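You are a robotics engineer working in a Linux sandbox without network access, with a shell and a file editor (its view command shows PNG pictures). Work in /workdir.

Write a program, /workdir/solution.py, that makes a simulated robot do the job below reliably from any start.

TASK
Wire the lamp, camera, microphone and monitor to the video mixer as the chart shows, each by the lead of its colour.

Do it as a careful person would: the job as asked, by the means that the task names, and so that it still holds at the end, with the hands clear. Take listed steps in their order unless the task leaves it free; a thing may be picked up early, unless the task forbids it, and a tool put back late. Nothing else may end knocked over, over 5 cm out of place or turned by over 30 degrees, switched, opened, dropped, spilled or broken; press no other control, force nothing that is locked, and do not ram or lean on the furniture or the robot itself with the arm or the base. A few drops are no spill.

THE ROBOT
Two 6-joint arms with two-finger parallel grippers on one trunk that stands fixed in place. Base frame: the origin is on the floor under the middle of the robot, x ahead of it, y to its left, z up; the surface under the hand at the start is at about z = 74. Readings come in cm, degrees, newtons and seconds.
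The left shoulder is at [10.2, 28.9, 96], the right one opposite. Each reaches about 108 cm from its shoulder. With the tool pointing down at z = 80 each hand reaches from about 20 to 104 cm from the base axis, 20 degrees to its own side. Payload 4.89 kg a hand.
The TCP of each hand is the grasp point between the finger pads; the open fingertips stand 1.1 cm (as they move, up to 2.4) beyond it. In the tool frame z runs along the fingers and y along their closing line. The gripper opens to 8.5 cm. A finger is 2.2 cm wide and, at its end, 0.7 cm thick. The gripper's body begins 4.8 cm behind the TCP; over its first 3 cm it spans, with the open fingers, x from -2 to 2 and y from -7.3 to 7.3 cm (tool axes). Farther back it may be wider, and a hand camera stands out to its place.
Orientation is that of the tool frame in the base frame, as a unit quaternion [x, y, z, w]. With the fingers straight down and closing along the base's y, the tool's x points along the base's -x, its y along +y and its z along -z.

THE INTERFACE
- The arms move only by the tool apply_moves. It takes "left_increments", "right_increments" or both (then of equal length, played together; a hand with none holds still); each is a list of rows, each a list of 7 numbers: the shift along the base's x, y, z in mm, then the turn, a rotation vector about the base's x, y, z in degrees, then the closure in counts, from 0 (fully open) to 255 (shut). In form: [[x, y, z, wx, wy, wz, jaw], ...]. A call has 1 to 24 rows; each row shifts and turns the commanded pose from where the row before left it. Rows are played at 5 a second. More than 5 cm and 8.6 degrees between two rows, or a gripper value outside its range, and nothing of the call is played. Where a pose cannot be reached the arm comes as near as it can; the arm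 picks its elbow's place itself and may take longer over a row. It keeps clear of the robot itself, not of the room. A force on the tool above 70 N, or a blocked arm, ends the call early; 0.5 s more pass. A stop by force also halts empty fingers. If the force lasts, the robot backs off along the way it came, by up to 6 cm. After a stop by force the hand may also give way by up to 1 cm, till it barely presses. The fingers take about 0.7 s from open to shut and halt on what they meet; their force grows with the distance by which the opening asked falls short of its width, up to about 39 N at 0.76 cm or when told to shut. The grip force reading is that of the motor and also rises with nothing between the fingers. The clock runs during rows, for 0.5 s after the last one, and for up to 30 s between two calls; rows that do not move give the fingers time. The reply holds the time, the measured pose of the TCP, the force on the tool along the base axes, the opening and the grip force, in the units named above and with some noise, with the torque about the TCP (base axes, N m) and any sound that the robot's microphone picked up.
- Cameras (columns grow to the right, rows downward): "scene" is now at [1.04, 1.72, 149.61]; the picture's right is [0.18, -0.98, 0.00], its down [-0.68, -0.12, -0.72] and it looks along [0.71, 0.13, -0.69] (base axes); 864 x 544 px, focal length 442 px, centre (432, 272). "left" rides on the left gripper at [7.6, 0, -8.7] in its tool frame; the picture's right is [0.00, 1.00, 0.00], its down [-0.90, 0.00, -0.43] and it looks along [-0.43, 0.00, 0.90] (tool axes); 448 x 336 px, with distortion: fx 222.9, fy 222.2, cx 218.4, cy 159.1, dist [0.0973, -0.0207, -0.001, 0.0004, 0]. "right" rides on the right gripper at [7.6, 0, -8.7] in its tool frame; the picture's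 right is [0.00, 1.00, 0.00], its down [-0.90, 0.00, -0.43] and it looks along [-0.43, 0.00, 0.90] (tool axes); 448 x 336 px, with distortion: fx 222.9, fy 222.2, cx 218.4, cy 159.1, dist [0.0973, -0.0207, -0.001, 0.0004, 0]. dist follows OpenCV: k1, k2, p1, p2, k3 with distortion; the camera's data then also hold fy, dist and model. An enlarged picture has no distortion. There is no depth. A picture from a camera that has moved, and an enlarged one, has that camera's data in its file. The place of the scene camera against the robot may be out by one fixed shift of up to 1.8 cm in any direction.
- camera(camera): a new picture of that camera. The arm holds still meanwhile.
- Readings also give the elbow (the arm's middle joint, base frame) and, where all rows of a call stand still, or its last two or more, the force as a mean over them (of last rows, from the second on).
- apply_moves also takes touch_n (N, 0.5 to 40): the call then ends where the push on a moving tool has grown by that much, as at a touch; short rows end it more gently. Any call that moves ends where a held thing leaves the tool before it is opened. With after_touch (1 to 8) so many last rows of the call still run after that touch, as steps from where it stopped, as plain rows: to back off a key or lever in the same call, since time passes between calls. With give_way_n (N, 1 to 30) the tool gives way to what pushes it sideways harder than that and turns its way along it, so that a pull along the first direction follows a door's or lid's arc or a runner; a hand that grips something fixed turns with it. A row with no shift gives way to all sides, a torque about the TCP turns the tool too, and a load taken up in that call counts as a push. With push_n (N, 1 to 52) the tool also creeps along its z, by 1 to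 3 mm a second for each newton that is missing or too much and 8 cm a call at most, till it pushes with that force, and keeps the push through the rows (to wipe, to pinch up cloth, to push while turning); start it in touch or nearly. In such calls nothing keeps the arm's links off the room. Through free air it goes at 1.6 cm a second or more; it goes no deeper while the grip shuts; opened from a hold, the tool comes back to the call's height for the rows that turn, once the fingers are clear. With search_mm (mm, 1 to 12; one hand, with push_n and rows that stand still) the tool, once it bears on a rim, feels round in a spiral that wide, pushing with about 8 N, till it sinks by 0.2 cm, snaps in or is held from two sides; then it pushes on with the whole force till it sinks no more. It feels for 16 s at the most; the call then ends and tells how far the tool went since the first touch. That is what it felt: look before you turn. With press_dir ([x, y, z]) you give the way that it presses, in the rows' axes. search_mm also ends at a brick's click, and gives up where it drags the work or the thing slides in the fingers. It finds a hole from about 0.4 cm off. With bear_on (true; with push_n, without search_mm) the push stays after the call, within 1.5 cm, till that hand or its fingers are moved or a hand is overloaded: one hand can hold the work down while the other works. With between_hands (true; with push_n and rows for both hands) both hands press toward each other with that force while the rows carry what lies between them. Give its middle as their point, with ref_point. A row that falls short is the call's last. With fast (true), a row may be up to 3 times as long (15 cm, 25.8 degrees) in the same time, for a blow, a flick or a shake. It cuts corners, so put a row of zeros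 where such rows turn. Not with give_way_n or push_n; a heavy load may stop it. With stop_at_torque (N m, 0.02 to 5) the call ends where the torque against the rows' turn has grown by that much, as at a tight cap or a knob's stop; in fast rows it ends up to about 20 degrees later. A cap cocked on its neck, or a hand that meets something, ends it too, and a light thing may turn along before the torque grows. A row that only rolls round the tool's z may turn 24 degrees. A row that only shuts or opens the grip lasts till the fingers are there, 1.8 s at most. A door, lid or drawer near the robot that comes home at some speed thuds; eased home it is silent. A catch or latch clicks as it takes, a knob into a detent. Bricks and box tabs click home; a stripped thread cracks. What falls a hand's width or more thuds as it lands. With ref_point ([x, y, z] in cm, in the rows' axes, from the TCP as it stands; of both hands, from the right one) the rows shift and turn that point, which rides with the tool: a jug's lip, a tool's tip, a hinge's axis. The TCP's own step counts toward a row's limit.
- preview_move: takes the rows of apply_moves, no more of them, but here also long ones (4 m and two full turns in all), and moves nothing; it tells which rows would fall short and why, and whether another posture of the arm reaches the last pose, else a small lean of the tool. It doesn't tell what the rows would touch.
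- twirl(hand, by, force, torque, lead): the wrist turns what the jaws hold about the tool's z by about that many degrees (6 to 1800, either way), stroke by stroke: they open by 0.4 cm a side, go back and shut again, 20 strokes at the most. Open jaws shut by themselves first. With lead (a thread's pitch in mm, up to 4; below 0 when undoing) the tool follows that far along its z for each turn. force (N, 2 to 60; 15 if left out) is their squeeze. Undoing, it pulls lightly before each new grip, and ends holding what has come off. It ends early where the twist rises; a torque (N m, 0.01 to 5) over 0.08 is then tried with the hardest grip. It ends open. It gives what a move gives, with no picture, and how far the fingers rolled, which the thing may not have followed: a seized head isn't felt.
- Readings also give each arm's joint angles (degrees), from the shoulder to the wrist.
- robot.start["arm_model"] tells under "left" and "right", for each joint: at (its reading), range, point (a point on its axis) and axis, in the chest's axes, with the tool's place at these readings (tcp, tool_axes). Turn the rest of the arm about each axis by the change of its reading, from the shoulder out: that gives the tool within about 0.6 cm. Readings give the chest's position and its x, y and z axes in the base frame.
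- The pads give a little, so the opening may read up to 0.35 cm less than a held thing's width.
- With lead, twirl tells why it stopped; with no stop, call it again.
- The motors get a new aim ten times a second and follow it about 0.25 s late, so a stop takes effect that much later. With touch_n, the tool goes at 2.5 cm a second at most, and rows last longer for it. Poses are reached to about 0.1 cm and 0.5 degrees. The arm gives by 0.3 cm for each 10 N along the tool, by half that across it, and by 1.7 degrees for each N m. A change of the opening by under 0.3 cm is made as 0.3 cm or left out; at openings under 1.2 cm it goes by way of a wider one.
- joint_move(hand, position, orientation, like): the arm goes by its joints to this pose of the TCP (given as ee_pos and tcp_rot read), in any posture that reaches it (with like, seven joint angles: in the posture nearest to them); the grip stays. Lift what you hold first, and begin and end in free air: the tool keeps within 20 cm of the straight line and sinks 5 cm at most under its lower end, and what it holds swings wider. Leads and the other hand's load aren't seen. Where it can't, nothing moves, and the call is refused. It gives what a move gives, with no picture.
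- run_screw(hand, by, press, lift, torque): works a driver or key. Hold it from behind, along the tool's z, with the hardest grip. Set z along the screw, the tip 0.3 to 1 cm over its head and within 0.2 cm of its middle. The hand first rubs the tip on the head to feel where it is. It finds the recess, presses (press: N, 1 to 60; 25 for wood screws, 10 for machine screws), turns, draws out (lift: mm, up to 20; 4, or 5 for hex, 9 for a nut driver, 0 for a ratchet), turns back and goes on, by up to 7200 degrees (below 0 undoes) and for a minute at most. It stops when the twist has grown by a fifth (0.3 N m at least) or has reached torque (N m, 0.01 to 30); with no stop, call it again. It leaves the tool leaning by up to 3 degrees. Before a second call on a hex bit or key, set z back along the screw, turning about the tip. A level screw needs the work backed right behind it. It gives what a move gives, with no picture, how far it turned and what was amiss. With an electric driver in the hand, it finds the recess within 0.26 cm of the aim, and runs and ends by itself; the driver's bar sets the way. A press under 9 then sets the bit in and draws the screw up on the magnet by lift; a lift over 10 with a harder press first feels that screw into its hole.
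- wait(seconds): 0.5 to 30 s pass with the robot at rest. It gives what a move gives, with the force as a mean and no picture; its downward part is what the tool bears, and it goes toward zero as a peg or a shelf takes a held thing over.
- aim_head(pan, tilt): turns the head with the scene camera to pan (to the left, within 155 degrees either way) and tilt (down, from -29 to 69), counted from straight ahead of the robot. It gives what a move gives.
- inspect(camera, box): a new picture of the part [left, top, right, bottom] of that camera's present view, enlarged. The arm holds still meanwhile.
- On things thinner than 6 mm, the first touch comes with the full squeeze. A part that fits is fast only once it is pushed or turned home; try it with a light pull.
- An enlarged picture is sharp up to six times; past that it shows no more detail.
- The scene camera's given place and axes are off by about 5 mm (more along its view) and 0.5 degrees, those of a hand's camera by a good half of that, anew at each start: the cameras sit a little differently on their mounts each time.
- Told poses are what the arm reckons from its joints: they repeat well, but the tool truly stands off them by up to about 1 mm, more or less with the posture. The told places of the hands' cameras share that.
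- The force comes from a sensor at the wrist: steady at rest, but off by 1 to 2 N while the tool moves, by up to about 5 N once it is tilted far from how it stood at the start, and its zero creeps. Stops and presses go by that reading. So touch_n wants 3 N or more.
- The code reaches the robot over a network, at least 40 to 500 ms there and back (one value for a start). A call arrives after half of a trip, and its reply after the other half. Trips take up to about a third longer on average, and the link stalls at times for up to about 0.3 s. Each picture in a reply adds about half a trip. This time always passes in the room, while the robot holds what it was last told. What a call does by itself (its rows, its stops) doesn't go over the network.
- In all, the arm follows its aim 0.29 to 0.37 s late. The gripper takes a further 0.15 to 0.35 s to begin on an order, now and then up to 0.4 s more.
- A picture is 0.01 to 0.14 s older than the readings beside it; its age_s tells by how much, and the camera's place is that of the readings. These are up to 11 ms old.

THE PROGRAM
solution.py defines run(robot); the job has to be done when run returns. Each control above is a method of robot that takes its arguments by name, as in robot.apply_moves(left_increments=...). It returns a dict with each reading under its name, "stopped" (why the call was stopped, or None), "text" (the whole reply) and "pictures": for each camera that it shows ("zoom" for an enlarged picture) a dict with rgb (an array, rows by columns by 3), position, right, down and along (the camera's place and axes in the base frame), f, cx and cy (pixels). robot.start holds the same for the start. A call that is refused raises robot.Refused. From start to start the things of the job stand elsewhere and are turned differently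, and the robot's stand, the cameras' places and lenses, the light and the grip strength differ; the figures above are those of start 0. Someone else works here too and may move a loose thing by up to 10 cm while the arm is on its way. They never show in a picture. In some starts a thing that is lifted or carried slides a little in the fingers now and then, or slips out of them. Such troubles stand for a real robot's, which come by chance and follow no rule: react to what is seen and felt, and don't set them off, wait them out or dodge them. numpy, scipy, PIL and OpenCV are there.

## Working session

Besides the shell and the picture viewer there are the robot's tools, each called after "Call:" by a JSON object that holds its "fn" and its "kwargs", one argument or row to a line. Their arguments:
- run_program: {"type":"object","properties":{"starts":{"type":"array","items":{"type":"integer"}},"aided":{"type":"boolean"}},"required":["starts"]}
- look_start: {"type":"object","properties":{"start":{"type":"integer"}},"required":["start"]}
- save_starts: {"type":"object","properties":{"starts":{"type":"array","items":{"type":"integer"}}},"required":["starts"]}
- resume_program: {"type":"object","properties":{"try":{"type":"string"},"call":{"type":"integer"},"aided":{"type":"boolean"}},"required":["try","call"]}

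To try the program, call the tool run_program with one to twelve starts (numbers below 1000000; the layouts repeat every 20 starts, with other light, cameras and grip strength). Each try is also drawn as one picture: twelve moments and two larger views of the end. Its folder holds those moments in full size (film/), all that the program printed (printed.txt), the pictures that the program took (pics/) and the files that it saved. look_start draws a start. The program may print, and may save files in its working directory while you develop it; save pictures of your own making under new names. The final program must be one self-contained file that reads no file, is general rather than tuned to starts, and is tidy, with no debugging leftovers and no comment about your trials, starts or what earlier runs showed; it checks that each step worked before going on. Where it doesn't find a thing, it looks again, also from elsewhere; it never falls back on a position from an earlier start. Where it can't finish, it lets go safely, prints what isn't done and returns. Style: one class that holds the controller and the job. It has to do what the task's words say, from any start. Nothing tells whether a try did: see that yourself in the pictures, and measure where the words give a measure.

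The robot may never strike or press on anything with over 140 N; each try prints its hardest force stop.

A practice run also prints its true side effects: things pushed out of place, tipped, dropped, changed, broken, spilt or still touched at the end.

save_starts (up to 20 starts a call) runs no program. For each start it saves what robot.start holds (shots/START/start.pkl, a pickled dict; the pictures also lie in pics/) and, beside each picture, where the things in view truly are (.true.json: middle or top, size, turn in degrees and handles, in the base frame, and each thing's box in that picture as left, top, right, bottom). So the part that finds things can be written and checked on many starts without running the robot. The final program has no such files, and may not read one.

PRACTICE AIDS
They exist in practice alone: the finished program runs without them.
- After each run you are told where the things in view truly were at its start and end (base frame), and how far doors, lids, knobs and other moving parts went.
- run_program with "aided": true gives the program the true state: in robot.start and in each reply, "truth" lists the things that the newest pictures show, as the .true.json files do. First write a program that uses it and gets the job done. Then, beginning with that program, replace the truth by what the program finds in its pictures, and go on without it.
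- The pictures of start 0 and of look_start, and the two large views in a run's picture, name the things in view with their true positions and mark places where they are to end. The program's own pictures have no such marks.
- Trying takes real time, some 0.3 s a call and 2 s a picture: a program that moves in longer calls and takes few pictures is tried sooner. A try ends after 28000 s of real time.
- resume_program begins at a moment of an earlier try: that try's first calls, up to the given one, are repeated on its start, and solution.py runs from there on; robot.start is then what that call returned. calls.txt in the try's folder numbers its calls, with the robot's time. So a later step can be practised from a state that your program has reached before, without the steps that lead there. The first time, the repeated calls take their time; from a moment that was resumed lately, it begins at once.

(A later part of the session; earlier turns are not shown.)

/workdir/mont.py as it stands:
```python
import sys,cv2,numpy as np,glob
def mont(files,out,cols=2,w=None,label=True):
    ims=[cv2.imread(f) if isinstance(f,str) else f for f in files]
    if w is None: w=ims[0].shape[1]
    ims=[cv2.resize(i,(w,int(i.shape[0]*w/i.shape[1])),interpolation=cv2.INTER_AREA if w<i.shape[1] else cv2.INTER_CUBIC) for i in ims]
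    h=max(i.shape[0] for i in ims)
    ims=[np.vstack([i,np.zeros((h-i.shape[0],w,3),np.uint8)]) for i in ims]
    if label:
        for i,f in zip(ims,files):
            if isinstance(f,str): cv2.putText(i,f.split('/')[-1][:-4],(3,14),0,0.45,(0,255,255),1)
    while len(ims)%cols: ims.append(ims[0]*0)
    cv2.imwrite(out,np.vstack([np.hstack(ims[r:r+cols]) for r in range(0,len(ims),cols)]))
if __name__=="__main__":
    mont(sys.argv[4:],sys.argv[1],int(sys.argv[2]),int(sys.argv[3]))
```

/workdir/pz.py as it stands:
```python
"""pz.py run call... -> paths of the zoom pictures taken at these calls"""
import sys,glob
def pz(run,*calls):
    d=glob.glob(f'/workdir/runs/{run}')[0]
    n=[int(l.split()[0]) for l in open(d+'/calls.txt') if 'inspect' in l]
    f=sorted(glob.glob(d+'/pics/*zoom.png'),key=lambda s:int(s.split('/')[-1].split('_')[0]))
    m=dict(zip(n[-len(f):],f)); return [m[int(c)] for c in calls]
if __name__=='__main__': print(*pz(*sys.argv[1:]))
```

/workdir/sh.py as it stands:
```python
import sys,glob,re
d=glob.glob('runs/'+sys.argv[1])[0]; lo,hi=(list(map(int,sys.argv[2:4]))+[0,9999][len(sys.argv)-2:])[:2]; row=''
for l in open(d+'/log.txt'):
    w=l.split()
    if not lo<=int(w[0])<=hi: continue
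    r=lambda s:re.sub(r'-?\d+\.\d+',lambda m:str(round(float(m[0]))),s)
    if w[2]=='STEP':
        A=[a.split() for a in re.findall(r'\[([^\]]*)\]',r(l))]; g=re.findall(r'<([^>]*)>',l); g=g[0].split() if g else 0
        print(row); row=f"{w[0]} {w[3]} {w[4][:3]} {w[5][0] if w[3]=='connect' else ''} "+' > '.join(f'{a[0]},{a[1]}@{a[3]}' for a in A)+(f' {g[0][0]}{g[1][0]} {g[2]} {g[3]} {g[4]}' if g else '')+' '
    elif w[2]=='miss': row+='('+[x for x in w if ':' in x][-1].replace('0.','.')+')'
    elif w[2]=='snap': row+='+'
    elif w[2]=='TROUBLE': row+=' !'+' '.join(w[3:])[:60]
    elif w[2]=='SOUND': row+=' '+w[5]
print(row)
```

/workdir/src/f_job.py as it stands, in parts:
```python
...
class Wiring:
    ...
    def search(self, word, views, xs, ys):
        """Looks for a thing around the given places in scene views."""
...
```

Call:
{"fn": "run_program", "kwargs": {
  "starts": [417,387,420,421,422,423,424,425,429,430,433,436]
}}

```text
start 417: the program ran to its end; ended at 612 s after 332 calls; force stops 0; side effects: none; picture: runs/044_start417/film.png
truly, at the start (base frame, cm): red lead middle [71.0, 24.1, 74.3]; red plug middle [60.0, 30.0, 74.6], turned -84.0 degrees; red plug middle [61.5, 16.0, 74.6], turned -84.0 degrees; blue lead middle [68.6, 12.5, 74.4]; blue plug middle [60.8, 22.1, 74.6], turned -107.0 degrees; blue plug middle [56.9, 8.7, 74.6], turned -106.0 degrees; yellow lead middle [72.4, -0.3, 74.4]; yellow plug middle [62.3, -1.1, 74.6], turned -107.0 degrees; yellow plug middle [66.4, 12.3, 74.6], turned -107.0 degrees; green lead middle [68.4, -31.3, 74.3]; green plug middle [56.1, -32.4, 74.6], turned -119.0 degrees; green plug middle [63.0, -20.2, 74.6], turned -119.0 degrees; video lamp middle [87.1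, 38.3, 84.2], turned -69.0 degrees; video camera middle [82.0, 24.0, 82.1], turned -90.0 degrees; red tape gun middle [72.4, 60.4, 76.9], turned 10.0 degrees; field monitor middle [81.9, -24.3, 83.0], turned -91.0 degrees
truly, at the end (base frame, cm): red lead middle [77.2, 25.1, 76.8]; red plug middle [80.5, 35.8, 77.0], turned 110.0 degrees; red plug middle [79.6, 13.5, 80.3], turned -90.0 degrees; blue lead middle [78.1, 14.4, 82.0]; blue plug middle [74.4, 23.9, 77.1], turned 94.0 degrees; blue plug middle [79.6, 9.5, 80.3], turned -91.0 degrees; yellow lead middle [72.4, -3.3, 77.8]; yellow plug middle [79.6, 1.5, 80.1], turned -91.0 degrees; yellow plug middle [76.5, -11.7, 77.0], turned 93.0 degrees; green lead middle [76.6, -10.6, 80.9]; green plug middle [74.8, -24.2, 77.0], turned 87.0 degrees; green plug middle [79.6, -2.5, 80.4], turned -90.0 degrees; brown carton right bottom flap middle [61.5, 81.5, 74.6], turned to -0.0 degrees (shut 90.0, open 0.0)
truly, parts that move: brown carton right bottom flap turns from 90 (shut) to 0 (open) degrees: -0 at the start, -0 to -0 on the way, -0 at the end
All four leads are plugged in.

start 387: the program ran to its end; ended at 826 s after 408 calls; force stops 0; side effects: none; picture: runs/044_start387/film.png
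truly, at the start (base frame, cm): red lead middle [72.8, 25.1, 74.4]; red plug middle [67.6, 36.1, 74.6], turned -119.0 degrees; red plug middle [60.3, 24.2, 74.6], turned -120.0 degrees; blue lead middle [74.4, 22.4, 74.3]; blue plug middle [64.6, 30.3, 74.6], turned -96.0 degrees; blue plug middle [63.8, 16.3, 74.6], turned -95.0 degrees; yellow lead middle [78.5, -7.9, 74.3]; yellow plug middle [68.3, -15.2, 74.6], turned -89.0 degrees; yellow plug middle [67.9, -1.2, 74.6], turned -89.0 degrees; green lead middle [64.9, -31.4, 74.3]; green plug middle [54.9, -38.7, 74.6], turned -88.0 degrees; green plug middle [54.5, -24.7, 74.6], turned -88.0 degrees; desk microphone middle [81.5, -17.1, 84.0], turned -90.0 degrees; field monitor middle [81.5, -29.0, 83.0], turned -90.0 degrees; video lamp middle [83.4, 32.6, 84.2], turned -75.0 degrees
truly, at the end (base frame, cm): red lead middle [79.3, 15.3, 78.3]; red plug middle [76.9, 29.2, 77.1], turned 123.0 degrees; red plug middle [79.6, 8.5, 80.3], turned -90.0 degrees; blue lead middle [76.2, 18.0, 79.7]; blue plug middle [79.7, 4.5, 80.4], turned -90.0 degrees; blue plug middle [78.4, 19.2, 77.0], turned 79.0 degrees; yellow lead middle [76.9, -8.3, 80.1]; yellow plug middle [74.7, -17.0, 77.0], turned 90.0 degrees; yellow plug middle [79.7, -3.5, 80.1], turned -90.0 degrees; green lead middle [72.0, -18.2, 78.8]; green plug middle [79.7, -7.5, 80.3], turned -91.0 degrees; green plug middle [74.4, -29.0, 77.0], turned 90.0 degrees; brown carton right bottom flap middle [61.5, 76.5, 74.6], turned to -0.0 degrees (shut 90.0, open 0.0); brown carton back bottom flap middle [61.1, 80.0, 75.3], turned to 0.0 degrees (shut 90.0, open 0.0)
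truly, parts that move: brown carton right bottom flap turns from 90 (shut) to 0 (open) degrees: -0 at the start, -0 to -0 on the way, -0 at the end; brown carton back bottom flap turns from 90 (shut) to 0 (open) degrees: 0 at the start, 0 to 0 on the way, 0 at the end
All four leads are plugged in.

start 420: the program ran to its end; ended at 1016 s after 581 calls; force stops 0; side effects: none; picture: runs/044_start420/film.png
truly, at the start (base frame, cm): red lead middle [85.6, 35.9, 74.4]; red plug middle [79.3, 46.6, 74.6], turned -107.0 degrees; red plug middle [72.9, 31.4, 74.6], turned -104.0 degrees; blue lead middle [85.8, 35.5, 74.3]; blue plug middle [73.9, 39.4, 74.6], turned -76.0 degrees; blue plug middle [78.0, 25.4, 74.6], turned -69.0 degrees; yellow lead middle [82.7, 13.2, 74.3]; yellow plug middle [72.9, 5.3, 74.6], turned -85.0 degrees; yellow plug middle [71.7, 19.2, 74.6], turned -85.0 degrees; green lead middle [78.7, -7.6, 74.3]; green plug middle [68.1, -13.9, 74.6], turned -94.0 degrees; green plug middle [69.0, 0.1, 74.6], turned -94.0 degrees; field monitor middle [91.5, -19.0, 83.0], turned -90.0 degrees; desk microphone middle [91.5, -7.0, 84.0], turned -90.0 degrees; video camera middle [91.0, 29.1, 82.1], turned -87.0 degrees; red tape gun middle [82.4, 65.4, 76.9], turned 10.0 degrees
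truly, at the end (base frame, cm): red lead middle [88.1, 29.9, 79.8]; red plug middle [91.9, 41.8, 77.0], turned 107.0 degrees; red plug middle [92.1, 18.4, 80.3], turned -96.0 degrees; blue lead middle [84.2, 24.4, 79.8]; blue plug middle [91.7, 14.4, 80.4], turned -96.0 degrees; blue plug middle [83.5, 28.8, 77.0], turned 93.0 degrees; yellow lead middle [85.8, 1.8, 80.2]; yellow plug middle [90.8, 6.4, 80.1], turned -97.0 degrees; yellow plug middle [84.7, -7.0, 77.0], turned 90.0 degrees; green lead middle [84.7, -10.7, 80.0]; green plug middle [84.4, -18.9, 77.0], turned 89.0 degrees; green plug middle [90.3, 2.4, 80.4], turned -98.0 degrees
truly, parts that move: brown carton right wall turns from 90 (shut) to 0 (open) degrees: 2 at the start, 2 to 2 on the way, 2 at the end; brown carton right bottom flap turns from 90 (shut) to 0 (open) degrees: -0 at the start, -0 to -0 on the way, -0 at the end
Setback with the LAMP lead: the red plug does not show clearly
Setback with the LAMP lead: the plug did not go in
Setback with the MIC lead: no clear way for the left hand with the plug
All four leads are plugged in.

start 421: the program ran to its end; ended at 735 s after 373 calls; force stops 0; side effects: none; picture: runs/044_start421/film.png
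truly, at the start (base frame, cm): red lead middle [70.3, 39.9, 74.3]; red plug middle [58.9, 44.9, 74.6], turned -79.0 degrees; red plug middle [61.5, 31.2, 74.6], turned -79.0 degrees; blue lead middle [76.2, 13.5, 74.3]; blue plug middle [67.3, 22.2, 74.6], turned -100.0 degrees; blue plug middle [64.9, 8.4, 74.6], turned -100.0 degrees; yellow lead middle [70.5, -12.4, 74.3]; yellow plug middle [64.0, -23.1, 74.6], turned -66.0 degrees; yellow plug middle [58.1, -10.4, 74.6], turned -66.0 degrees; green lead middle [66.8, -27.4, 74.3]; green plug middle [57.2, -35.1, 74.6], turned -86.0 degrees; green plug middle [56.1, -21.2, 74.6], turned -85.0 degrees; field monitor middle [86.3, -26.5, 83.0], turned -104.0 degrees; video camera middle [81.8, 23.3, 82.1], turned -91.0 degrees; desk microphone middle [84.0, -11.9, 84.0], turned -90.0 degrees; video lamp middle [83.8, 37.1, 84.2], turned -80.0 degrees
truly, at the end (base frame, cm): red lead middle [73.8, 24.2, 78.8]; red plug middle [81.1, 13.0, 80.3], turned -91.0 degrees; red plug middle [76.9, 35.9, 77.0], turned 100.0 degrees; blue lead middle [77.5, 15.6, 81.4]; blue plug middle [74.2, 23.3, 77.0], turned 90.0 degrees; blue plug middle [81.0, 9.0, 80.4], turned -92.0 degrees; yellow lead middle [78.9, -3.3, 81.8]; yellow plug middle [77.0, -12.0, 77.0], turned 90.0 degrees; yellow plug middle [80.9, 1.0, 80.1], turned -91.0 degrees; green lead middle [79.7, -12.5, 83.9]; green plug middle [79.5, -24.7, 77.0], turned 75.0 degrees; green plug middle [80.8, -3.0, 80.4], turned -91.0 degrees
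truly, parts that move: brown carton right bottom flap turns from 90 (shut) to 0 (open) degrees: -0 at the start, -0 to -0 on the way, -0 at the end; brown carton right top flap turns from 90 (shut) to 0 (open) degrees: -0 at the start, -0 to -0 on the way, -0 at the end; brown carton back bottom flap turns from 90 (shut) to 0 (open) degrees: 0 at the start, 0 to 0 on the way, 0 at the end
All four leads are plugged in.

start 422: the program ran to its end; ended at 713 s after 404 calls; force stops 0; side effects: none; picture: runs/044_start422/film.png
truly, at the start (base frame, cm): red lead middle [75.5, 28.0, 74.4]; red plug middle [70.3, 34.2, 74.6], turned -119.0 degrees; red plug middle [63.5, 21.9, 74.6], turned -119.0 degrees; blue lead middle [71.7, 21.1, 74.3]; blue plug middle [62.3, 29.1, 74.6], turned -96.0 degrees; blue plug middle [60.9, 15.2, 74.6], turned -96.0 degrees; yellow lead middle [78.8, 1.6, 74.3]; yellow plug middle [70.5, -3.2, 74.6], turned -89.0 degrees; yellow plug middle [70.2, 10.8, 74.6], turned -89.0 degrees; green lead middle [82.6, -19.3, 74.3]; green plug middle [74.8, -28.9, 74.6], turned -74.0 degrees; green plug middle [70.8, -15.5, 74.6], turned -74.0 degrees; field monitor middle [86.4, -19.0, 83.1], turned -90.0 degrees; desk microphone middle [86.5, -7.0, 84.0], turned -90.0 degrees; video camera middle [87.0, 29.0, 82.0], turned -90.0 degrees; video lamp middle [89.7, 42.1, 84.2], turned -81.0 degrees
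truly, at the end (base frame, cm): red lead middle [81.8, 28.2, 79.5]; red plug middle [82.7, 40.9, 77.0], turned 100.0 degrees; red plug middle [85.0, 17.9, 80.3], turned -83.0 degrees; blue lead middle [81.9, 19.2, 81.7]; blue plug middle [79.4, 29.0, 77.0], turned 91.0 degrees; blue plug middle [85.5, 13.9, 80.3], turned -83.0 degrees; yellow lead middle [81.9, 0.7, 81.9]; yellow plug middle [86.5, 5.9, 80.1], turned 97.0 degrees; yellow plug middle [79.6, -7.0, 77.0], turned 90.0 degrees; green lead middle [80.0, -5.2, 78.5]; green plug middle [79.4, -18.8, 77.0], turned 86.0 degrees; green plug middle [87.0, 2.0, 80.4], turned -83.0 degrees
All four leads are plugged in.

start 423: the program ran to its end; ended at 684 s after 344 calls; force stops 0; side effects: none; picture: runs/044_start423/film.png
truly, at the start (base frame, cm): red lead middle [74.8, 39.3, 74.3]; red plug middle [65.5, 47.5, 74.6], turned -97.0 degrees; red plug middle [63.8, 33.6, 74.6], turned -97.0 degrees; blue lead middle [71.9, 13.8, 74.4]; blue plug middle [68.2, 19.6, 74.6], turned -122.0 degrees; blue plug middle [60.9, 7.7, 74.6], turned -122.0 degrees; yellow lead middle [69.1, -4.5, 74.3]; yellow plug middle [60.2, -13.4, 74.6], turned -79.0 degrees; yellow plug middle [57.5, 0.4, 74.6], turned -79.0 degrees; green lead middle [70.3, -20.0, 74.4]; green plug middle [59.9, -21.5, 74.6], turned -107.0 degrees; green plug middle [64.1, -8.2, 74.6], turned -107.0 degrees; video lamp middle [81.0, 38.4, 84.3], turned -81.0 degrees; video camera middle [81.9, 24.0, 82.0], turned -92.0 degrees; red tape gun middle [72.4, 60.4, 76.9], turned 10.0 degrees; field monitor middle [80.1, -24.4, 83.0], turned -92.0 degrees
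truly, at the end (base frame, cm): red lead middle [74.3, 23.9, 79.0]; red plug middle [74.0, 37.2, 76.9], turned 100.0 degrees; red plug middle [79.4, 13.7, 80.3], turned -87.0 degrees; blue lead middle [77.2, 17.3, 81.3]; blue plug middle [74.3, 24.3, 77.0], turned 88.0 degrees; blue plug middle [79.6, 9.7, 80.3], turned -87.0 degrees; yellow lead middle [71.5, -5.5, 78.0]; yellow plug middle [80.0, 1.7, 80.1], turned -87.0 degrees; yellow plug middle [74.7, -12.0, 77.0], turned 90.0 degrees; green lead middle [71.8, -12.3, 78.7]; green plug middle [80.1, -2.3, 80.4], turned -89.0 degrees; green plug middle [73.0, -24.1, 77.0], turned 87.0 degrees; brown carton right bottom flap middle [61.5, 81.5, 74.6], turned to -0.0 degrees (shut 90.0, open 0.0)
truly, parts that move: brown carton right bottom flap turns from 90 (shut) to 0 (open) degrees: -0 at the start, -0 to -0 on the way, -0 at the end; brown carton back bottom flap turns from 90 (shut) to 0 (open) degrees: 0 at the start, 0 to 0 on the way, 0 at the end; brown carton right wall turns from 90 (shut) to 0 (open) degrees: 2 at the start, 2 to 2 on the way, 2 at the end
All four leads are plugged in.

start 424: the program ran to its end; ended at 731 s after 352 calls; force stops 0; side effects: none; picture: runs/044_start424/film.png
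truly, at the start (base frame, cm): red lead middle [72.8, 41.9, 74.3]; red plug middle [61.9, 47.8, 74.6], turned -84.0 degrees; red plug middle [63.4, 33.9, 74.6], turned -84.0 degrees; blue lead middle [76.8, 14.9, 74.3]; blue plug middle [66.7, 22.1, 74.6], turned -91.0 degrees; blue plug middle [66.5, 8.1, 74.6], turned -91.0 degrees; yellow lead middle [73.3, 2.9, 74.4]; yellow plug middle [66.6, 0.7, 74.6], turned -89.0 degrees; yellow plug middle [66.2, 14.7, 74.6], turned -89.0 degrees; green lead middle [75.5, -23.2, 74.5]; green plug middle [71.3, -28.4, 74.6], turned -88.0 degrees; green plug middle [70.8, -14.4, 74.6], turned -88.0 degrees; field monitor middle [81.5, -24.0, 83.0], turned -90.0 degrees; desk microphone middle [81.7, -11.5, 84.0], turned -94.0 degrees; video camera middle [82.1, 23.5, 82.1], turned -87.0 degrees; video lamp middle [85.4, 36.7, 84.2], turned -90.0 degrees
truly, at the end (base frame, cm): red lead middle [77.2, 25.1, 79.8]; red plug middle [78.4, 36.7, 77.0], turned 91.0 degrees; red plug middle [79.7, 13.5, 80.3], turned -90.0 degrees; blue lead middle [77.4, 15.5, 82.7]; blue plug middle [74.3, 23.3, 77.0], turned 93.0 degrees; blue plug middle [79.7, 9.5, 80.4], turned -90.0 degrees; yellow lead middle [77.0, -3.4, 80.2]; yellow plug middle [74.9, -11.1, 77.0], turned 86.0 degrees; yellow plug middle [79.7, 1.5, 80.1], turned -90.0 degrees; green lead middle [75.6, -11.1, 80.8]; green plug middle [74.4, -24.0, 77.0], turned 90.0 degrees; green plug middle [79.6, -2.5, 80.4], turned -90.0 degrees; brown carton right bottom flap middle [61.5, 81.5, 74.6], turned to -0.0 degrees (shut 90.0, open 0.0)
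truly, parts that move: brown carton right bottom flap turns from 90 (shut) to 0 (open) degrees: -0 at the start, -0 to -0 on the way, -0 at the end; brown carton right wall turns from 90 (shut) to 0 (open) degrees: 2 at the start, 2 to 2 on the way, 2 at the end
All four leads are plugged in.

start 425: the program ran to its end; ended at 876 s after 514 calls; force stops 0; side effects: none; picture: runs/044_start425/film.png
truly, at the start (base frame, cm): red lead middle [75.5, 36.8, 74.3]; red plug middle [64.6, 42.6, 74.6], turned -84.0 degrees; red plug middle [66.1, 28.7, 74.6], turned -84.0 degrees; blue lead middle [72.7, 4.5, 75.1]; blue plug middle [72.8, 10.5, 74.6], turned -111.0 degrees; blue plug middle [67.7, -2.6, 74.6], turned -111.0 degrees; yellow lead middle [70.6, -0.2, 74.3]; yellow plug middle [58.1, -0.8, 74.6], turned -121.0 degrees; yellow plug middle [65.3, 11.2, 74.6], turned -121.0 degrees; green lead middle [71.4, -24.4, 74.3]; green plug middle [61.6, -31.0, 74.6], turned -93.0 degrees; green plug middle [62.3, -17.0, 74.6], turned -93.0 degrees; video lamp middle [83.6, 36.9, 84.3], turned -88.0 degrees; red tape gun middle [72.4, 60.4, 76.9], turned 10.0 degrees; video camera middle [87.9, 23.9, 82.0], turned -92.0 degrees; desk microphone middle [81.5, -12.0, 84.0], turned -90.0 degrees
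truly, at the end (base frame, cm): red lead middle [79.1, 24.3, 81.8]; red plug middle [76.4, 36.7, 77.0], turned 93.0 degrees; red plug middle [81.6, 13.0, 80.4], turned -89.0 degrees; blue lead middle [76.2, 17.2, 78.3]; blue plug middle [80.3, 24.1, 77.0], turned 89.0 degrees; blue plug middle [81.6, 9.0, 80.4], turned -89.0 degrees; yellow lead middle [75.6, -7.9, 79.8]; yellow plug middle [74.7, -12.0, 77.0], turned 90.0 degrees; yellow plug middle [81.6, 0.9, 80.1], turned -90.0 degrees; green lead middle [73.2, -14.1, 79.0]; green plug middle [81.7, -3.1, 80.4], turned -90.0 degrees; green plug middle [74.2, -24.7, 77.0], turned 89.0 degrees; brown carton right bottom flap middle [61.5, 81.5, 74.6], turned to -0.0 degrees (shut 90.0, open 0.0)
truly, parts that move: brown carton right bottom flap turns from 90 (shut) to 0 (open) degrees: -0 at the start, -0 to -0 on the way, -0 at the end; brown carton back bottom flap turns from 90 (shut) to 0 (open) degrees: 0 at the start, 0 to 0 on the way, 0 at the end
Setback with the MONITOR lead: the plug did not go in
All four leads are plugged in.

start 429: the program ran to its end; ended at 618 s after 326 calls; force stops 0; side effects: none; picture: runs/044_start429/film.png
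truly, at the start (base frame, cm): red lead middle [74.5, 33.7, 74.3]; red plug middle [70.4, 40.4, 74.6], turned -119.0 degrees; red plug middle [63.5, 28.2, 74.6], turned -119.0 degrees; blue lead middle [71.5, 15.5, 74.3]; blue plug middle [59.6, 19.5, 74.6], turned -61.0 degrees; blue plug middle [66.3, 7.2, 74.6], turned -61.0 degrees; yellow lead middle [69.2, -1.5, 74.3]; yellow plug middle [62.0, -11.7, 74.6], turned -68.0 degrees; yellow plug middle [56.8, 1.3, 74.6], turned -68.0 degrees; green lead middle [69.3, -27.5, 74.3]; green plug middle [59.4, -34.9, 74.6], turned -88.0 degrees; green plug middle [58.8, -20.9, 74.6], turned -88.0 degrees; field monitor middle [81.5, -24.0, 83.0], turned -90.0 degrees; desk microphone middle [81.4, -11.3, 84.0], turned -86.0 degrees; video camera middle [80.8, 24.2, 82.0], turned -92.0 degrees
truly, at the end (base frame, cm): red lead middle [76.7, 25.4, 80.3]; red plug middle [77.8, 37.6, 77.0], turned 86.0 degrees; red plug middle [79.7, 14.0, 80.3], turned -89.0 degrees; blue lead middle [74.5, 18.2, 78.2]; blue plug middle [79.7, 9.9, 80.4], turned -89.0 degrees; blue plug middle [73.2, 24.5, 77.0], turned 87.0 degrees; yellow lead middle [73.9, -8.1, 79.4]; yellow plug middle [74.6, -11.8, 77.0], turned 94.0 degrees; yellow plug middle [79.8, 2.0, 80.1], turned -90.0 degrees; green lead middle [75.1, -11.2, 78.8]; green plug middle [74.4, -23.9, 77.0], turned 89.0 degrees; green plug middle [79.9, -2.0, 80.4], turned -90.0 degrees; brown carton right bottom flap middle [61.5, 81.5, 74.6], turned to -0.0 degrees (shut 90.0, open 0.0)
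truly, parts that move: brown carton right bottom flap turns from 90 (shut) to 0 (open) degrees: -0 at the start, -0 to -0 on the way, -0 at the end
All four leads are plugged in.

start 430: the program ran to its end; ended at 872 s after 461 calls; force stops 0; side effects: none; picture: runs/044_start430/film.png
truly, at the start (base frame, cm): red lead middle [70.4, 47.1, 74.3]; red plug middle [58.1, 46.4, 74.6], turned -52.0 degrees; red plug middle [66.6, 35.4, 74.6], turned -52.0 degrees; blue lead middle [70.8, 8.4, 74.3]; blue plug middle [65.3, 19.5, 74.6], turned -119.0 degrees; blue plug middle [58.5, 7.2, 74.6], turned -119.0 degrees; yellow lead middle [68.8, -0.3, 74.4]; yellow plug middle [62.6, -11.3, 74.6], turned -63.0 degrees; yellow plug middle [56.3, 1.2, 74.6], turned -63.0 degrees; green lead middle [70.6, -22.3, 74.3]; green plug middle [64.2, -32.8, 74.6], turned -66.0 degrees; green plug middle [58.5, -20.0, 74.6], turned -66.0 degrees; video camera middle [80.1, 24.0, 82.0], turned -90.0 degrees; field monitor middle [81.5, -24.0, 83.0], turned -90.0 degrees; desk microphone middle [81.5, -12.0, 84.0], turned -90.0 degrees; video lamp middle [83.9, 38.7, 84.2], turned -74.0 degrees
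truly, at the end (base frame, cm): red lead middle [72.7, 24.8, 78.8]; red plug middle [79.0, 13.1, 80.3], turned -84.0 degrees; red plug middle [77.1, 36.7, 77.0], turned 106.0 degrees; blue lead middle [73.4, 12.1, 77.9]; blue plug middle [72.5, 23.9, 77.0], turned 93.0 degrees; blue plug middle [79.4, 9.1, 80.3], turned -85.0 degrees; yellow lead middle [75.2, -0.5, 78.9]; yellow plug middle [74.7, -12.0, 77.0], turned 90.0 degrees; yellow plug middle [80.2, 1.2, 80.1], turned -84.0 degrees; green lead middle [77.0, -16.0, 79.8]; green plug middle [74.4, -23.9, 77.0], turned 87.0 degrees; green plug middle [80.5, -2.8, 80.4], turned -86.0 degrees
truly, parts that move: brown carton right bottom flap turns from 90 (shut) to 0 (open) degrees: -0 at the start, -0 to -0 on the way, -0 at the end; brown carton back bottom flap turns from 90 (shut) to 0 (open) degrees: 0 at the start, 0 to 0 on the way, 0 at the end; brown carton right wall turns from 90 (shut) to 0 (open) degrees: 2 at the start, 2 to 2 on the way, 2 at the end
All four leads are plugged in.

start 433: the program ran to its end; ended at 805 s after 385 calls; force stops 0; side effects: none; picture: runs/044_start433/film.png
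truly, at the start (base frame, cm): red lead middle [72.8, 36.7, 74.3]; red plug middle [64.9, 45.7, 74.6], turned -92.0 degrees; red plug middle [64.6, 31.7, 74.6], turned -92.0 degrees; blue lead middle [68.5, 22.1, 74.5]; blue plug middle [55.9, 25.1, 74.6], turned -52.0 degrees; blue plug middle [64.5, 14.0, 74.6], turned -52.0 degrees; yellow lead middle [75.6, -12.3, 74.3]; yellow plug middle [67.3, -21.8, 74.6], turned -75.0 degrees; yellow plug middle [63.8, -8.2, 74.6], turned -75.0 degrees; green lead middle [67.7, -18.1, 74.3]; green plug middle [60.1, -27.8, 74.6], turned -72.0 degrees; green plug middle [55.8, -14.5, 74.6], turned -72.0 degrees; video camera middle [80.2, 23.5, 82.0], turned -92.0 degrees; video lamp middle [82.0, 36.4, 84.2], turned -84.0 degrees; desk microphone middle [81.6, -12.0, 84.1], turned -90.0 degrees; field monitor middle [83.1, -25.1, 83.0], turned -90.0 degrees
truly, at the end (base frame, cm): red lead middle [73.2, 26.3, 80.5]; red plug middle [78.4, 12.7, 80.3], turned -86.0 degrees; red plug middle [75.0, 35.5, 77.0], turned 102.0 degrees; blue lead middle [70.4, 18.7, 79.7]; blue plug middle [78.6, 8.7, 80.4], turned -87.0 degrees; blue plug middle [72.7, 23.7, 77.0], turned 89.0 degrees; yellow lead middle [71.7, -5.8, 85.0]; yellow plug middle [74.7, -12.0, 77.0], turned 90.0 degrees; yellow plug middle [79.0, 0.6, 80.1], turned -88.0 degrees; green lead middle [75.7, -12.1, 78.1]; green plug middle [76.0, -25.1, 77.0], turned 89.0 degrees; green plug middle [79.1, -3.4, 80.4], turned -87.0 degrees
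truly, parts that move: brown carton right bottom flap turns from 90 (shut) to 0 (open) degrees: -0 at the start, -0 to -0 on the way, -0 at the end; brown carton back wall turns from 90 (shut) to 0 (open) degrees: 178 at the start, 178 to 178 on the way, 178 at the end
All four leads are plugged in.

start 436: the program ran to its end; ended at 601 s after 329 calls; force stops 0; side effects: none; picture: runs/044_start436/film.png
truly, at the start (base frame, cm): red lead middle [73.2, 37.7, 74.3]; red plug middle [61.2, 40.6, 74.6], turned -69.0 degrees; red plug middle [66.2, 27.5, 74.6], turned -69.0 degrees; blue lead middle [70.8, 14.7, 74.3]; blue plug middle [59.9, 20.5, 74.6], turned -84.0 degrees; blue plug middle [61.4, 6.6, 74.6], turned -84.0 degrees; yellow lead middle [79.8, 12.3, 74.4]; yellow plug middle [74.3, 1.1, 74.6], turned -60.0 degrees; yellow plug middle [67.3, 13.2, 74.6], turned -61.0 degrees; green lead middle [77.7, -18.6, 74.3]; green plug middle [72.1, -21.6, 74.6], turned -81.0 degrees; green plug middle [70.0, -7.7, 74.6], turned -81.0 degrees; field monitor middle [85.4, -24.5, 83.0], turned -92.0 degrees; video camera middle [87.0, 24.0, 82.0], turned -90.0 degrees; desk microphone middle [86.5, -12.0, 84.0], turned -90.0 degrees; video lamp middle [92.3, 38.4, 84.2], turned -67.0 degrees
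truly, at the end (base frame, cm): red lead middle [80.0, 24.8, 78.7]; red plug middle [85.5, 13.6, 80.3], turned -92.0 degrees; red plug middle [85.9, 35.6, 77.0], turned 113.0 degrees; blue lead middle [79.3, 19.6, 80.0]; blue plug middle [79.4, 24.0, 77.0], turned 91.0 degrees; blue plug middle [85.3, 9.6, 80.4], turned -92.0 degrees; yellow lead middle [81.2, -6.8, 79.2]; yellow plug middle [85.0, 1.6, 80.1], turned 87.0 degrees; yellow plug middle [79.6, -12.0, 77.0], turned 90.0 degrees; green lead middle [79.7, -13.3, 78.3]; green plug middle [78.4, -24.2, 76.9], turned 88.0 degrees; green plug middle [84.8, -2.5, 80.4], turned -92.0 degrees
truly, parts that move: brown carton right bottom flap turns from 90 (shut) to 0 (open) degrees: -0 at the start, -0 to -0 on the way, -0 at the end
All four leads are plugged in.
```

```bash
cd /workdir; cp -r src src_044; for s in 387 420 425; do python sh.py 044_start$s; done; grep -E "track|sight LAMP|glare" runs/044_start387/log.txt | cut -c1-120; grep -h track runs/044_start4*/log.txt | wc -l
```

```text
51 free MIC  68,-1@181 lT -20 0.20 0 
97 connect MIC F 64,-15@208 lF 20 0.15 0 +
131 connect LAM F 68,36@151 lF 12 0.15 0 +
161 shift LAM  60,24@141 > 58,38@-80 lT 0 0.20 0 
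181 connect CAM F 64,16@172 lF 20 0.15 0 +
212 shift MON  55,-39@182 > 56,-31@-100 rT 0 0.20 0 
232 connect MON F 54,-25@162 rF 20 0.15 0 +
263 connect LAM T 58,38@97 lT 34 0.15 0 +
295 shift MON  55,-26@411 > 56,-21@-100 rT 0 0.55 0 
315 connect MON T 56,-21@67 lT 34 0.15 0 +
346 connect MIC T 53,-1@207 lT 34 0.15 0 +
378 connect CAM T 65,30@184 lT 28 0.15 0 +

41 free CAM  78,25@201 rT -48 0.20 0 
76 free LAM  79,47@158 lT -20 0.20 0 
113 connect MON F 68,-14@176 rF 20 0.15 0 (.17:10)+
147 connect MIC F 72,19@184 lF 20 0.15 0 +
181 connect LAM F 66,47@180 lF 20 0.15 0 +
212 press_home LAM   
227 connect CAM F 66,25@163 lF 20 0.15 0 +
259 connect LAM T 71,34@22 lT 34 0.15 0  !the red plug does not show clearly
271 connect MON T 73,-8@491 rT 34 0.15 0 +
302 shift LAM  71,34@22 > 70,30@-100 lF 0 0.55 0 
323 connect LAM T 69,30@139 lT 34 0.15 0 (.42:16)(.42:14)(.36:10)(.41:13)(.35:10)(.38:11)(.39:10)(.38:9)(1.42:21) !the plug did not go in
408 shift LAM  69,29@130 > 65,31@-20 lT 0 0.55 0 
428 connect LAM T 65,31@143 lT 34 0.15 0 +
459 connect MIC T 73,5@185 lT 34 0.15 0  !no clear way for the left hand with the plug
479 connect CAM T 72,40@138 lT 34 0.15 0 (.19:8)(.02:9)(-.06:10)(.00:10)(-.08:10)(-.07:8)+
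528 shift MIC  73,5@185 > 68,5@0 lT 0 0.55 0 
548 connect MIC T 68,5@183 rT 28 0.15 0 +

39 free LAM  66,29@186 rT -20 0.20 0 
74 connect LAM F 64,43@156 lF 20 0.15 0 +
106 connect MON F 62,-31@177 rF 20 0.15 0 (1.42:20) !the plug did not go in
148 shift CAM  73,11@159 > 69,17@-60 lT 0 0.55 0 
168 shift MON  63,-18@158 > 58,-18@0 rT 0 0.20 0 
188 connect MIC F 58,-1@149 rF 20 0.15 0 +
221 shift CAM  68,-2@186 > 57,-11@40 rT 0 0.20 0 
241 connect CAM F 67,8@143 lF 20 0.15 0 +
271 shift MIC  67,12@127 > 63,-11@80 lT 0 0.55 0 
291 shift LAM  55,28@109 > 57,42@-100 lT 0 0.20 0 
311 connect MON F 58,-18@179 rF 20 0.15 0 (.19:9)+
344 connect LAM T 57,42@78 lT 34 0.15 0 (.11:11)(.13:11)(.14:11)+
389 connect MON T 60,-33@429 rT 34 0.15 0 (.18:10)(-.07:12)+
427 connect MIC T 64,-11@226 rT 34 0.15 0 +
459 shift CAM  67,7@193 > 62,7@0 lT 0 0.55 0 
480 connect CAM T 63,10@179 lT 34 0.15 0 (.06:9)+
18 t42 glare left 0.00 [255 235 177]
24 t51 sight LAMP [77.9 31.11 77 15.11] [1.06 -0.01 0 1.45] 0.89
31 t64 glare right 1.00 [255 255 243]
133 t288 sight LAMP [77.9 31.1 77 15.25] [0 -0.01 0 0.15] 0.89
408 t824 track LAMP 0.49 [0.31 -1.01 0 6.59]
7
```

```bash
cd /workdir && awk '$1>=379&&$1<=406' runs/044_start387/moves.txt | cut -c1-125; python mont.py my/a.png 3 500 $(python pz.py 044_start387 376 406) runs/044_start387/film/$(ls runs/044_start387/film | tail -1); ls runs/044_start387/film | tail -4
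```

```text
379 l [72.6 0.5 91.8 -0.2 15 0] dev [-0.16 -0.06 0] [0.3 0.2 0.3] F [0 0 -0]
381 l [66 24.5 82.8 3.6 -28 0] dev [0.04 0.02 0.09] [-0.2 -0.1 0] F [-1 -1 0]
383 l [65.6 30.5 81.8 3.6 -28 0] dev [0.03 -0.04 -0.04] [-0.3 -0.1 0.1] F [-2 -1 0]
385 l [65.6 30.4 79.3 3.3 -28 0] dev [-0.03 0.04 -0.02] [0.3 0 -0.2] F [-1 -1 0]
386 l [65.6 30.4 76.8 3.3 -28 0] dev [0.02 -0.06 -0.05] [0.3 0 -0.2] F [-1 -1 0]
387 l [65.6 30.4 76.8 3.3 -28 0] dev [-0.01 0.05 0.05] [-0.2 -0.1 0.3] F [-1 -1 0]
388 l [65.6 30.4 76.8 3.3 -28 0] dev [0.01 -0 0.06] [-0.2 -0.1 -0.2] F [-1 -1 0]
389 l [65.6 30.4 76.8 3.3 -28 0] dev [0.03 -0.01 0.06] [0 0 0.1] F [-1 -1 3]
391 l [77.4 4.5 84.5 -0.2 62 0] dev [-0.16 0.1 -0.11] [-0.1 0.2 0.1] F [1 4 -2]
393 l [77.4 4.5 84.5 -0.2 62 0] dev [-0.03 0.03 -0.01] [-0.2 0.2 0.2] F [1 4 -2]
395 l [77.4 4.5 84.5 -0.2 62 0] dev [0.04 -0.02 -0.01] [0.3 -0.3 -0.1] F [1 3 -2]
396 l [77.4 4.5 82.7 -0.2 62 0] dev [-0.02 -0.03 0.03] [0.1 0.2 -0.2] F [1 2 -1]
397 l [77.4 4.5 81.8 -0.2 62 0] dev [0.01 -0.04 0.26] [0.2 -0.3 -0.1] F [-0 2 5]
398 l [77.4 4.5 81.6 -0.2 62 0] dev [0.01 0 0.34] [-0.2 -0.4 -0.1] F [-1 2 7]
399 l [77.4 4.5 81.4 -0.2 62 0] dev [0.04 -0 0.49] [-0.3 -0.6 -0.1] F [0 2 9]
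400 l [77.3 4.5 81.2 -0.2 62 0] dev [0.05 -0 0.66] [-0.4 -0.8 -0] F [0 2 11]
401 l [77.3 4.5 80.9 -0.2 62 0] dev [0.05 -0 0.45] [-0.2 -0.7 -0.1] F [1 1 9] heard: snap
402 l [77.3 4.5 81.2 -0.2 62 0] dev [0.06 -0.01 0.23] [-0.2 -0.4 -0.1] F [1 1 5]
403 l [77.3 4.5 81.2 -0.2 62 0] dev [0.06 -0.01 0.23] [-0.1 -0.5 -0] F [2 0 -0]
404 l [72.9 4.5 83.5 -0.2 62 0] dev [-0 0.01 -0.25] [-0.2 0.5 -0.2] F [2 0 -1]
405 l [38 58 103 0 0 0] dev [-0.05 -0.09 -0.06] [0.1 0 -0.3] F [0 -1 -0]
08_414s.png
09_522s.png
10_735s.png
11_826s.png
```

View /workdir/my/a.png

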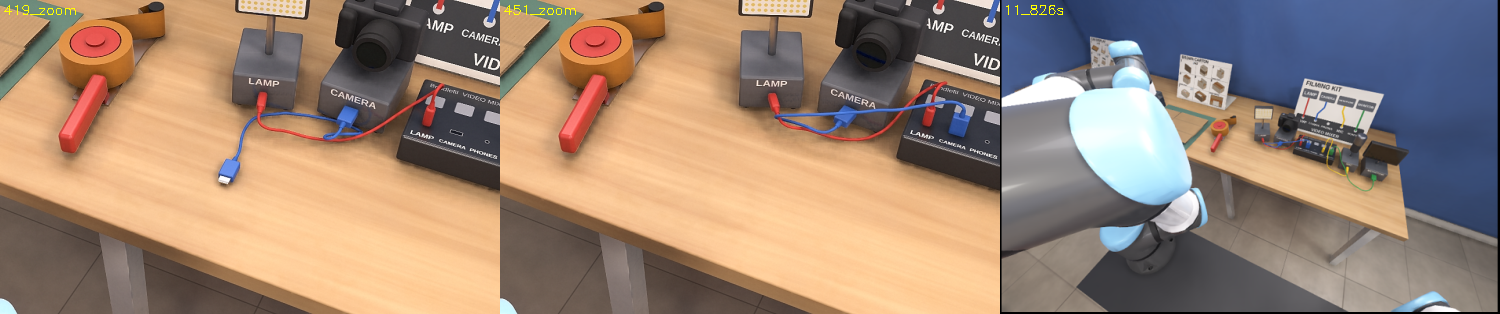

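```bash
cd /workdir && cat > t46.py <<'E'
import glob,sys,re,numpy as np
out=[]
for d in sorted(glob.glob(f'runs/{sys.argv[1]}*')):
    try: L=open(d+'/log.txt').read().splitlines()
    except: continue
    M={int(l.split()[0]):np.array(re.search(r'F \[(.*?)\]',l)[1].split(),float) for l in open(d+'/moves.txt')}
    for l in L:
        w=l.split()
        if w[2]=='STEP': key=w[4][:3]+w[5][0]
        if w[2]=='slide': a=int(w[0])-1
        if w[2]=='snap' and int(w[0])+3 in M and a in M: out.append((np.linalg.norm(M[a]-M[int(w[0])+3]),d[5:],a,key))
out.sort(reverse=True); print(len(out),np.percentile([o[0] for o in out],[50,90,97])); print(*[f'{o[0]:.1f} {o[1]} {o[2]} {o[3]};' for o in out[:16]])
E
python t46.py 0[34][48]
```

```text
161 [1.         1.73205081 2.23606798]
6.5 038_start415 434 MICT; 4.2 044_start387 391 CAMT; 4.1 044_start417 249 LAMT; 2.2 044_start436 304 MICT; 2.2 044_start423 324 MICT; 2.2 044_start420 162 MICF; 2.2 038_start415 434 MICT; 2.0 044_start433 302 MONT; 2.0 044_start423 294 CAMT; 2.0 038_start417 120 MICF; 2.0 038_start415 281 CAMF; 2.0 038_start412 318 MONT; 2.0 038_start412 269 LAMT; 2.0 038_start408 189 CAMF; 1.7 044_start436 273 CAMT; 1.7 044_start436 181 CAMF;
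```

```bash
cd /workdir && python sh.py 044_start417; awk '$1>=247&&$1<=264' runs/044_start417/moves.txt | sed 's/dev.*F/F/' | cut -c1-100 | tr '\n' ';'; python mont.py my/a.png 3 500 $(ls runs/044_start417/sv* | tail -5 | head -2) $(ls runs/044_start417/sv* | tail -1) runs/044_start387/sv_0{131,181,212}.jpg
```

```text
39 connect MIC F 67,12@163 lF 20 0.15 0 +
73 connect CAM F 61,22@164 lF 20 0.15 0 +
103 connect MON F 56,-32@151 rF 20 0.15 0 +
134 connect LAM F 60,30@187 lF 30 0.15 0 +
166 connect MON T 63,-20@488 rT 34 0.15 0 +
196 shift CAM  56,8@496 > 56,13@-80 lT 0 0.20 0 
216 shift CAM  55,13@470 > 56,21@-100 lT 0 0.20 0 
236 connect LAM T 61,16@186 lT 34 0.15 0 +
266 connect CAM T 59,20@134 lT 34 0.15 0 +
297 connect MIC T 61,-1@42 lT 34 0.15 0 +
247 l [62.8 16.2 76.7 5.7 -34 0] F [-2 -1 3];249 l [77.5 13.5 84.8 -0.2 55.8 0] F [0 2 -0];251 l [77.5 13.5 84.8 -0.2 55.8 0] F [1 1 1];253 l [77.5 13.5 84.8 -0.2 55.8 0] F [1 1 1];254 l [77.5 13.6 83 -0.2 55.8 0] F [2 0 2];255 l [77.5 13.6 82.1 -0.2 55.8 0] F [0 -0 8];256 l [77.5 13.6 81.9 -0.2 55.8 0] F [2 0 10];257 l [77.5 13.6 81.7 -0.2 55.8 0] F [-1 0 12];258 l [77.4 13.6 81.5 -0.2 55.8 0] F [0 0 14];259 l [77.4 13.6 81.2 -0.2 55.8 0] F [4 -2 10] heard: snap;260 l [77.4 13.6 81.4 -0.2 55.8 0] F [3 -1 7];261 l [77.4 13.6 81.4 -0.2 55.8 0] F [3 -0 3];262 l [73.3 13.6 84.2 -0.2 55.8 0] F [3 0 2];263 l [38 58 103 0 0 0] F [0 -1 1];
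```

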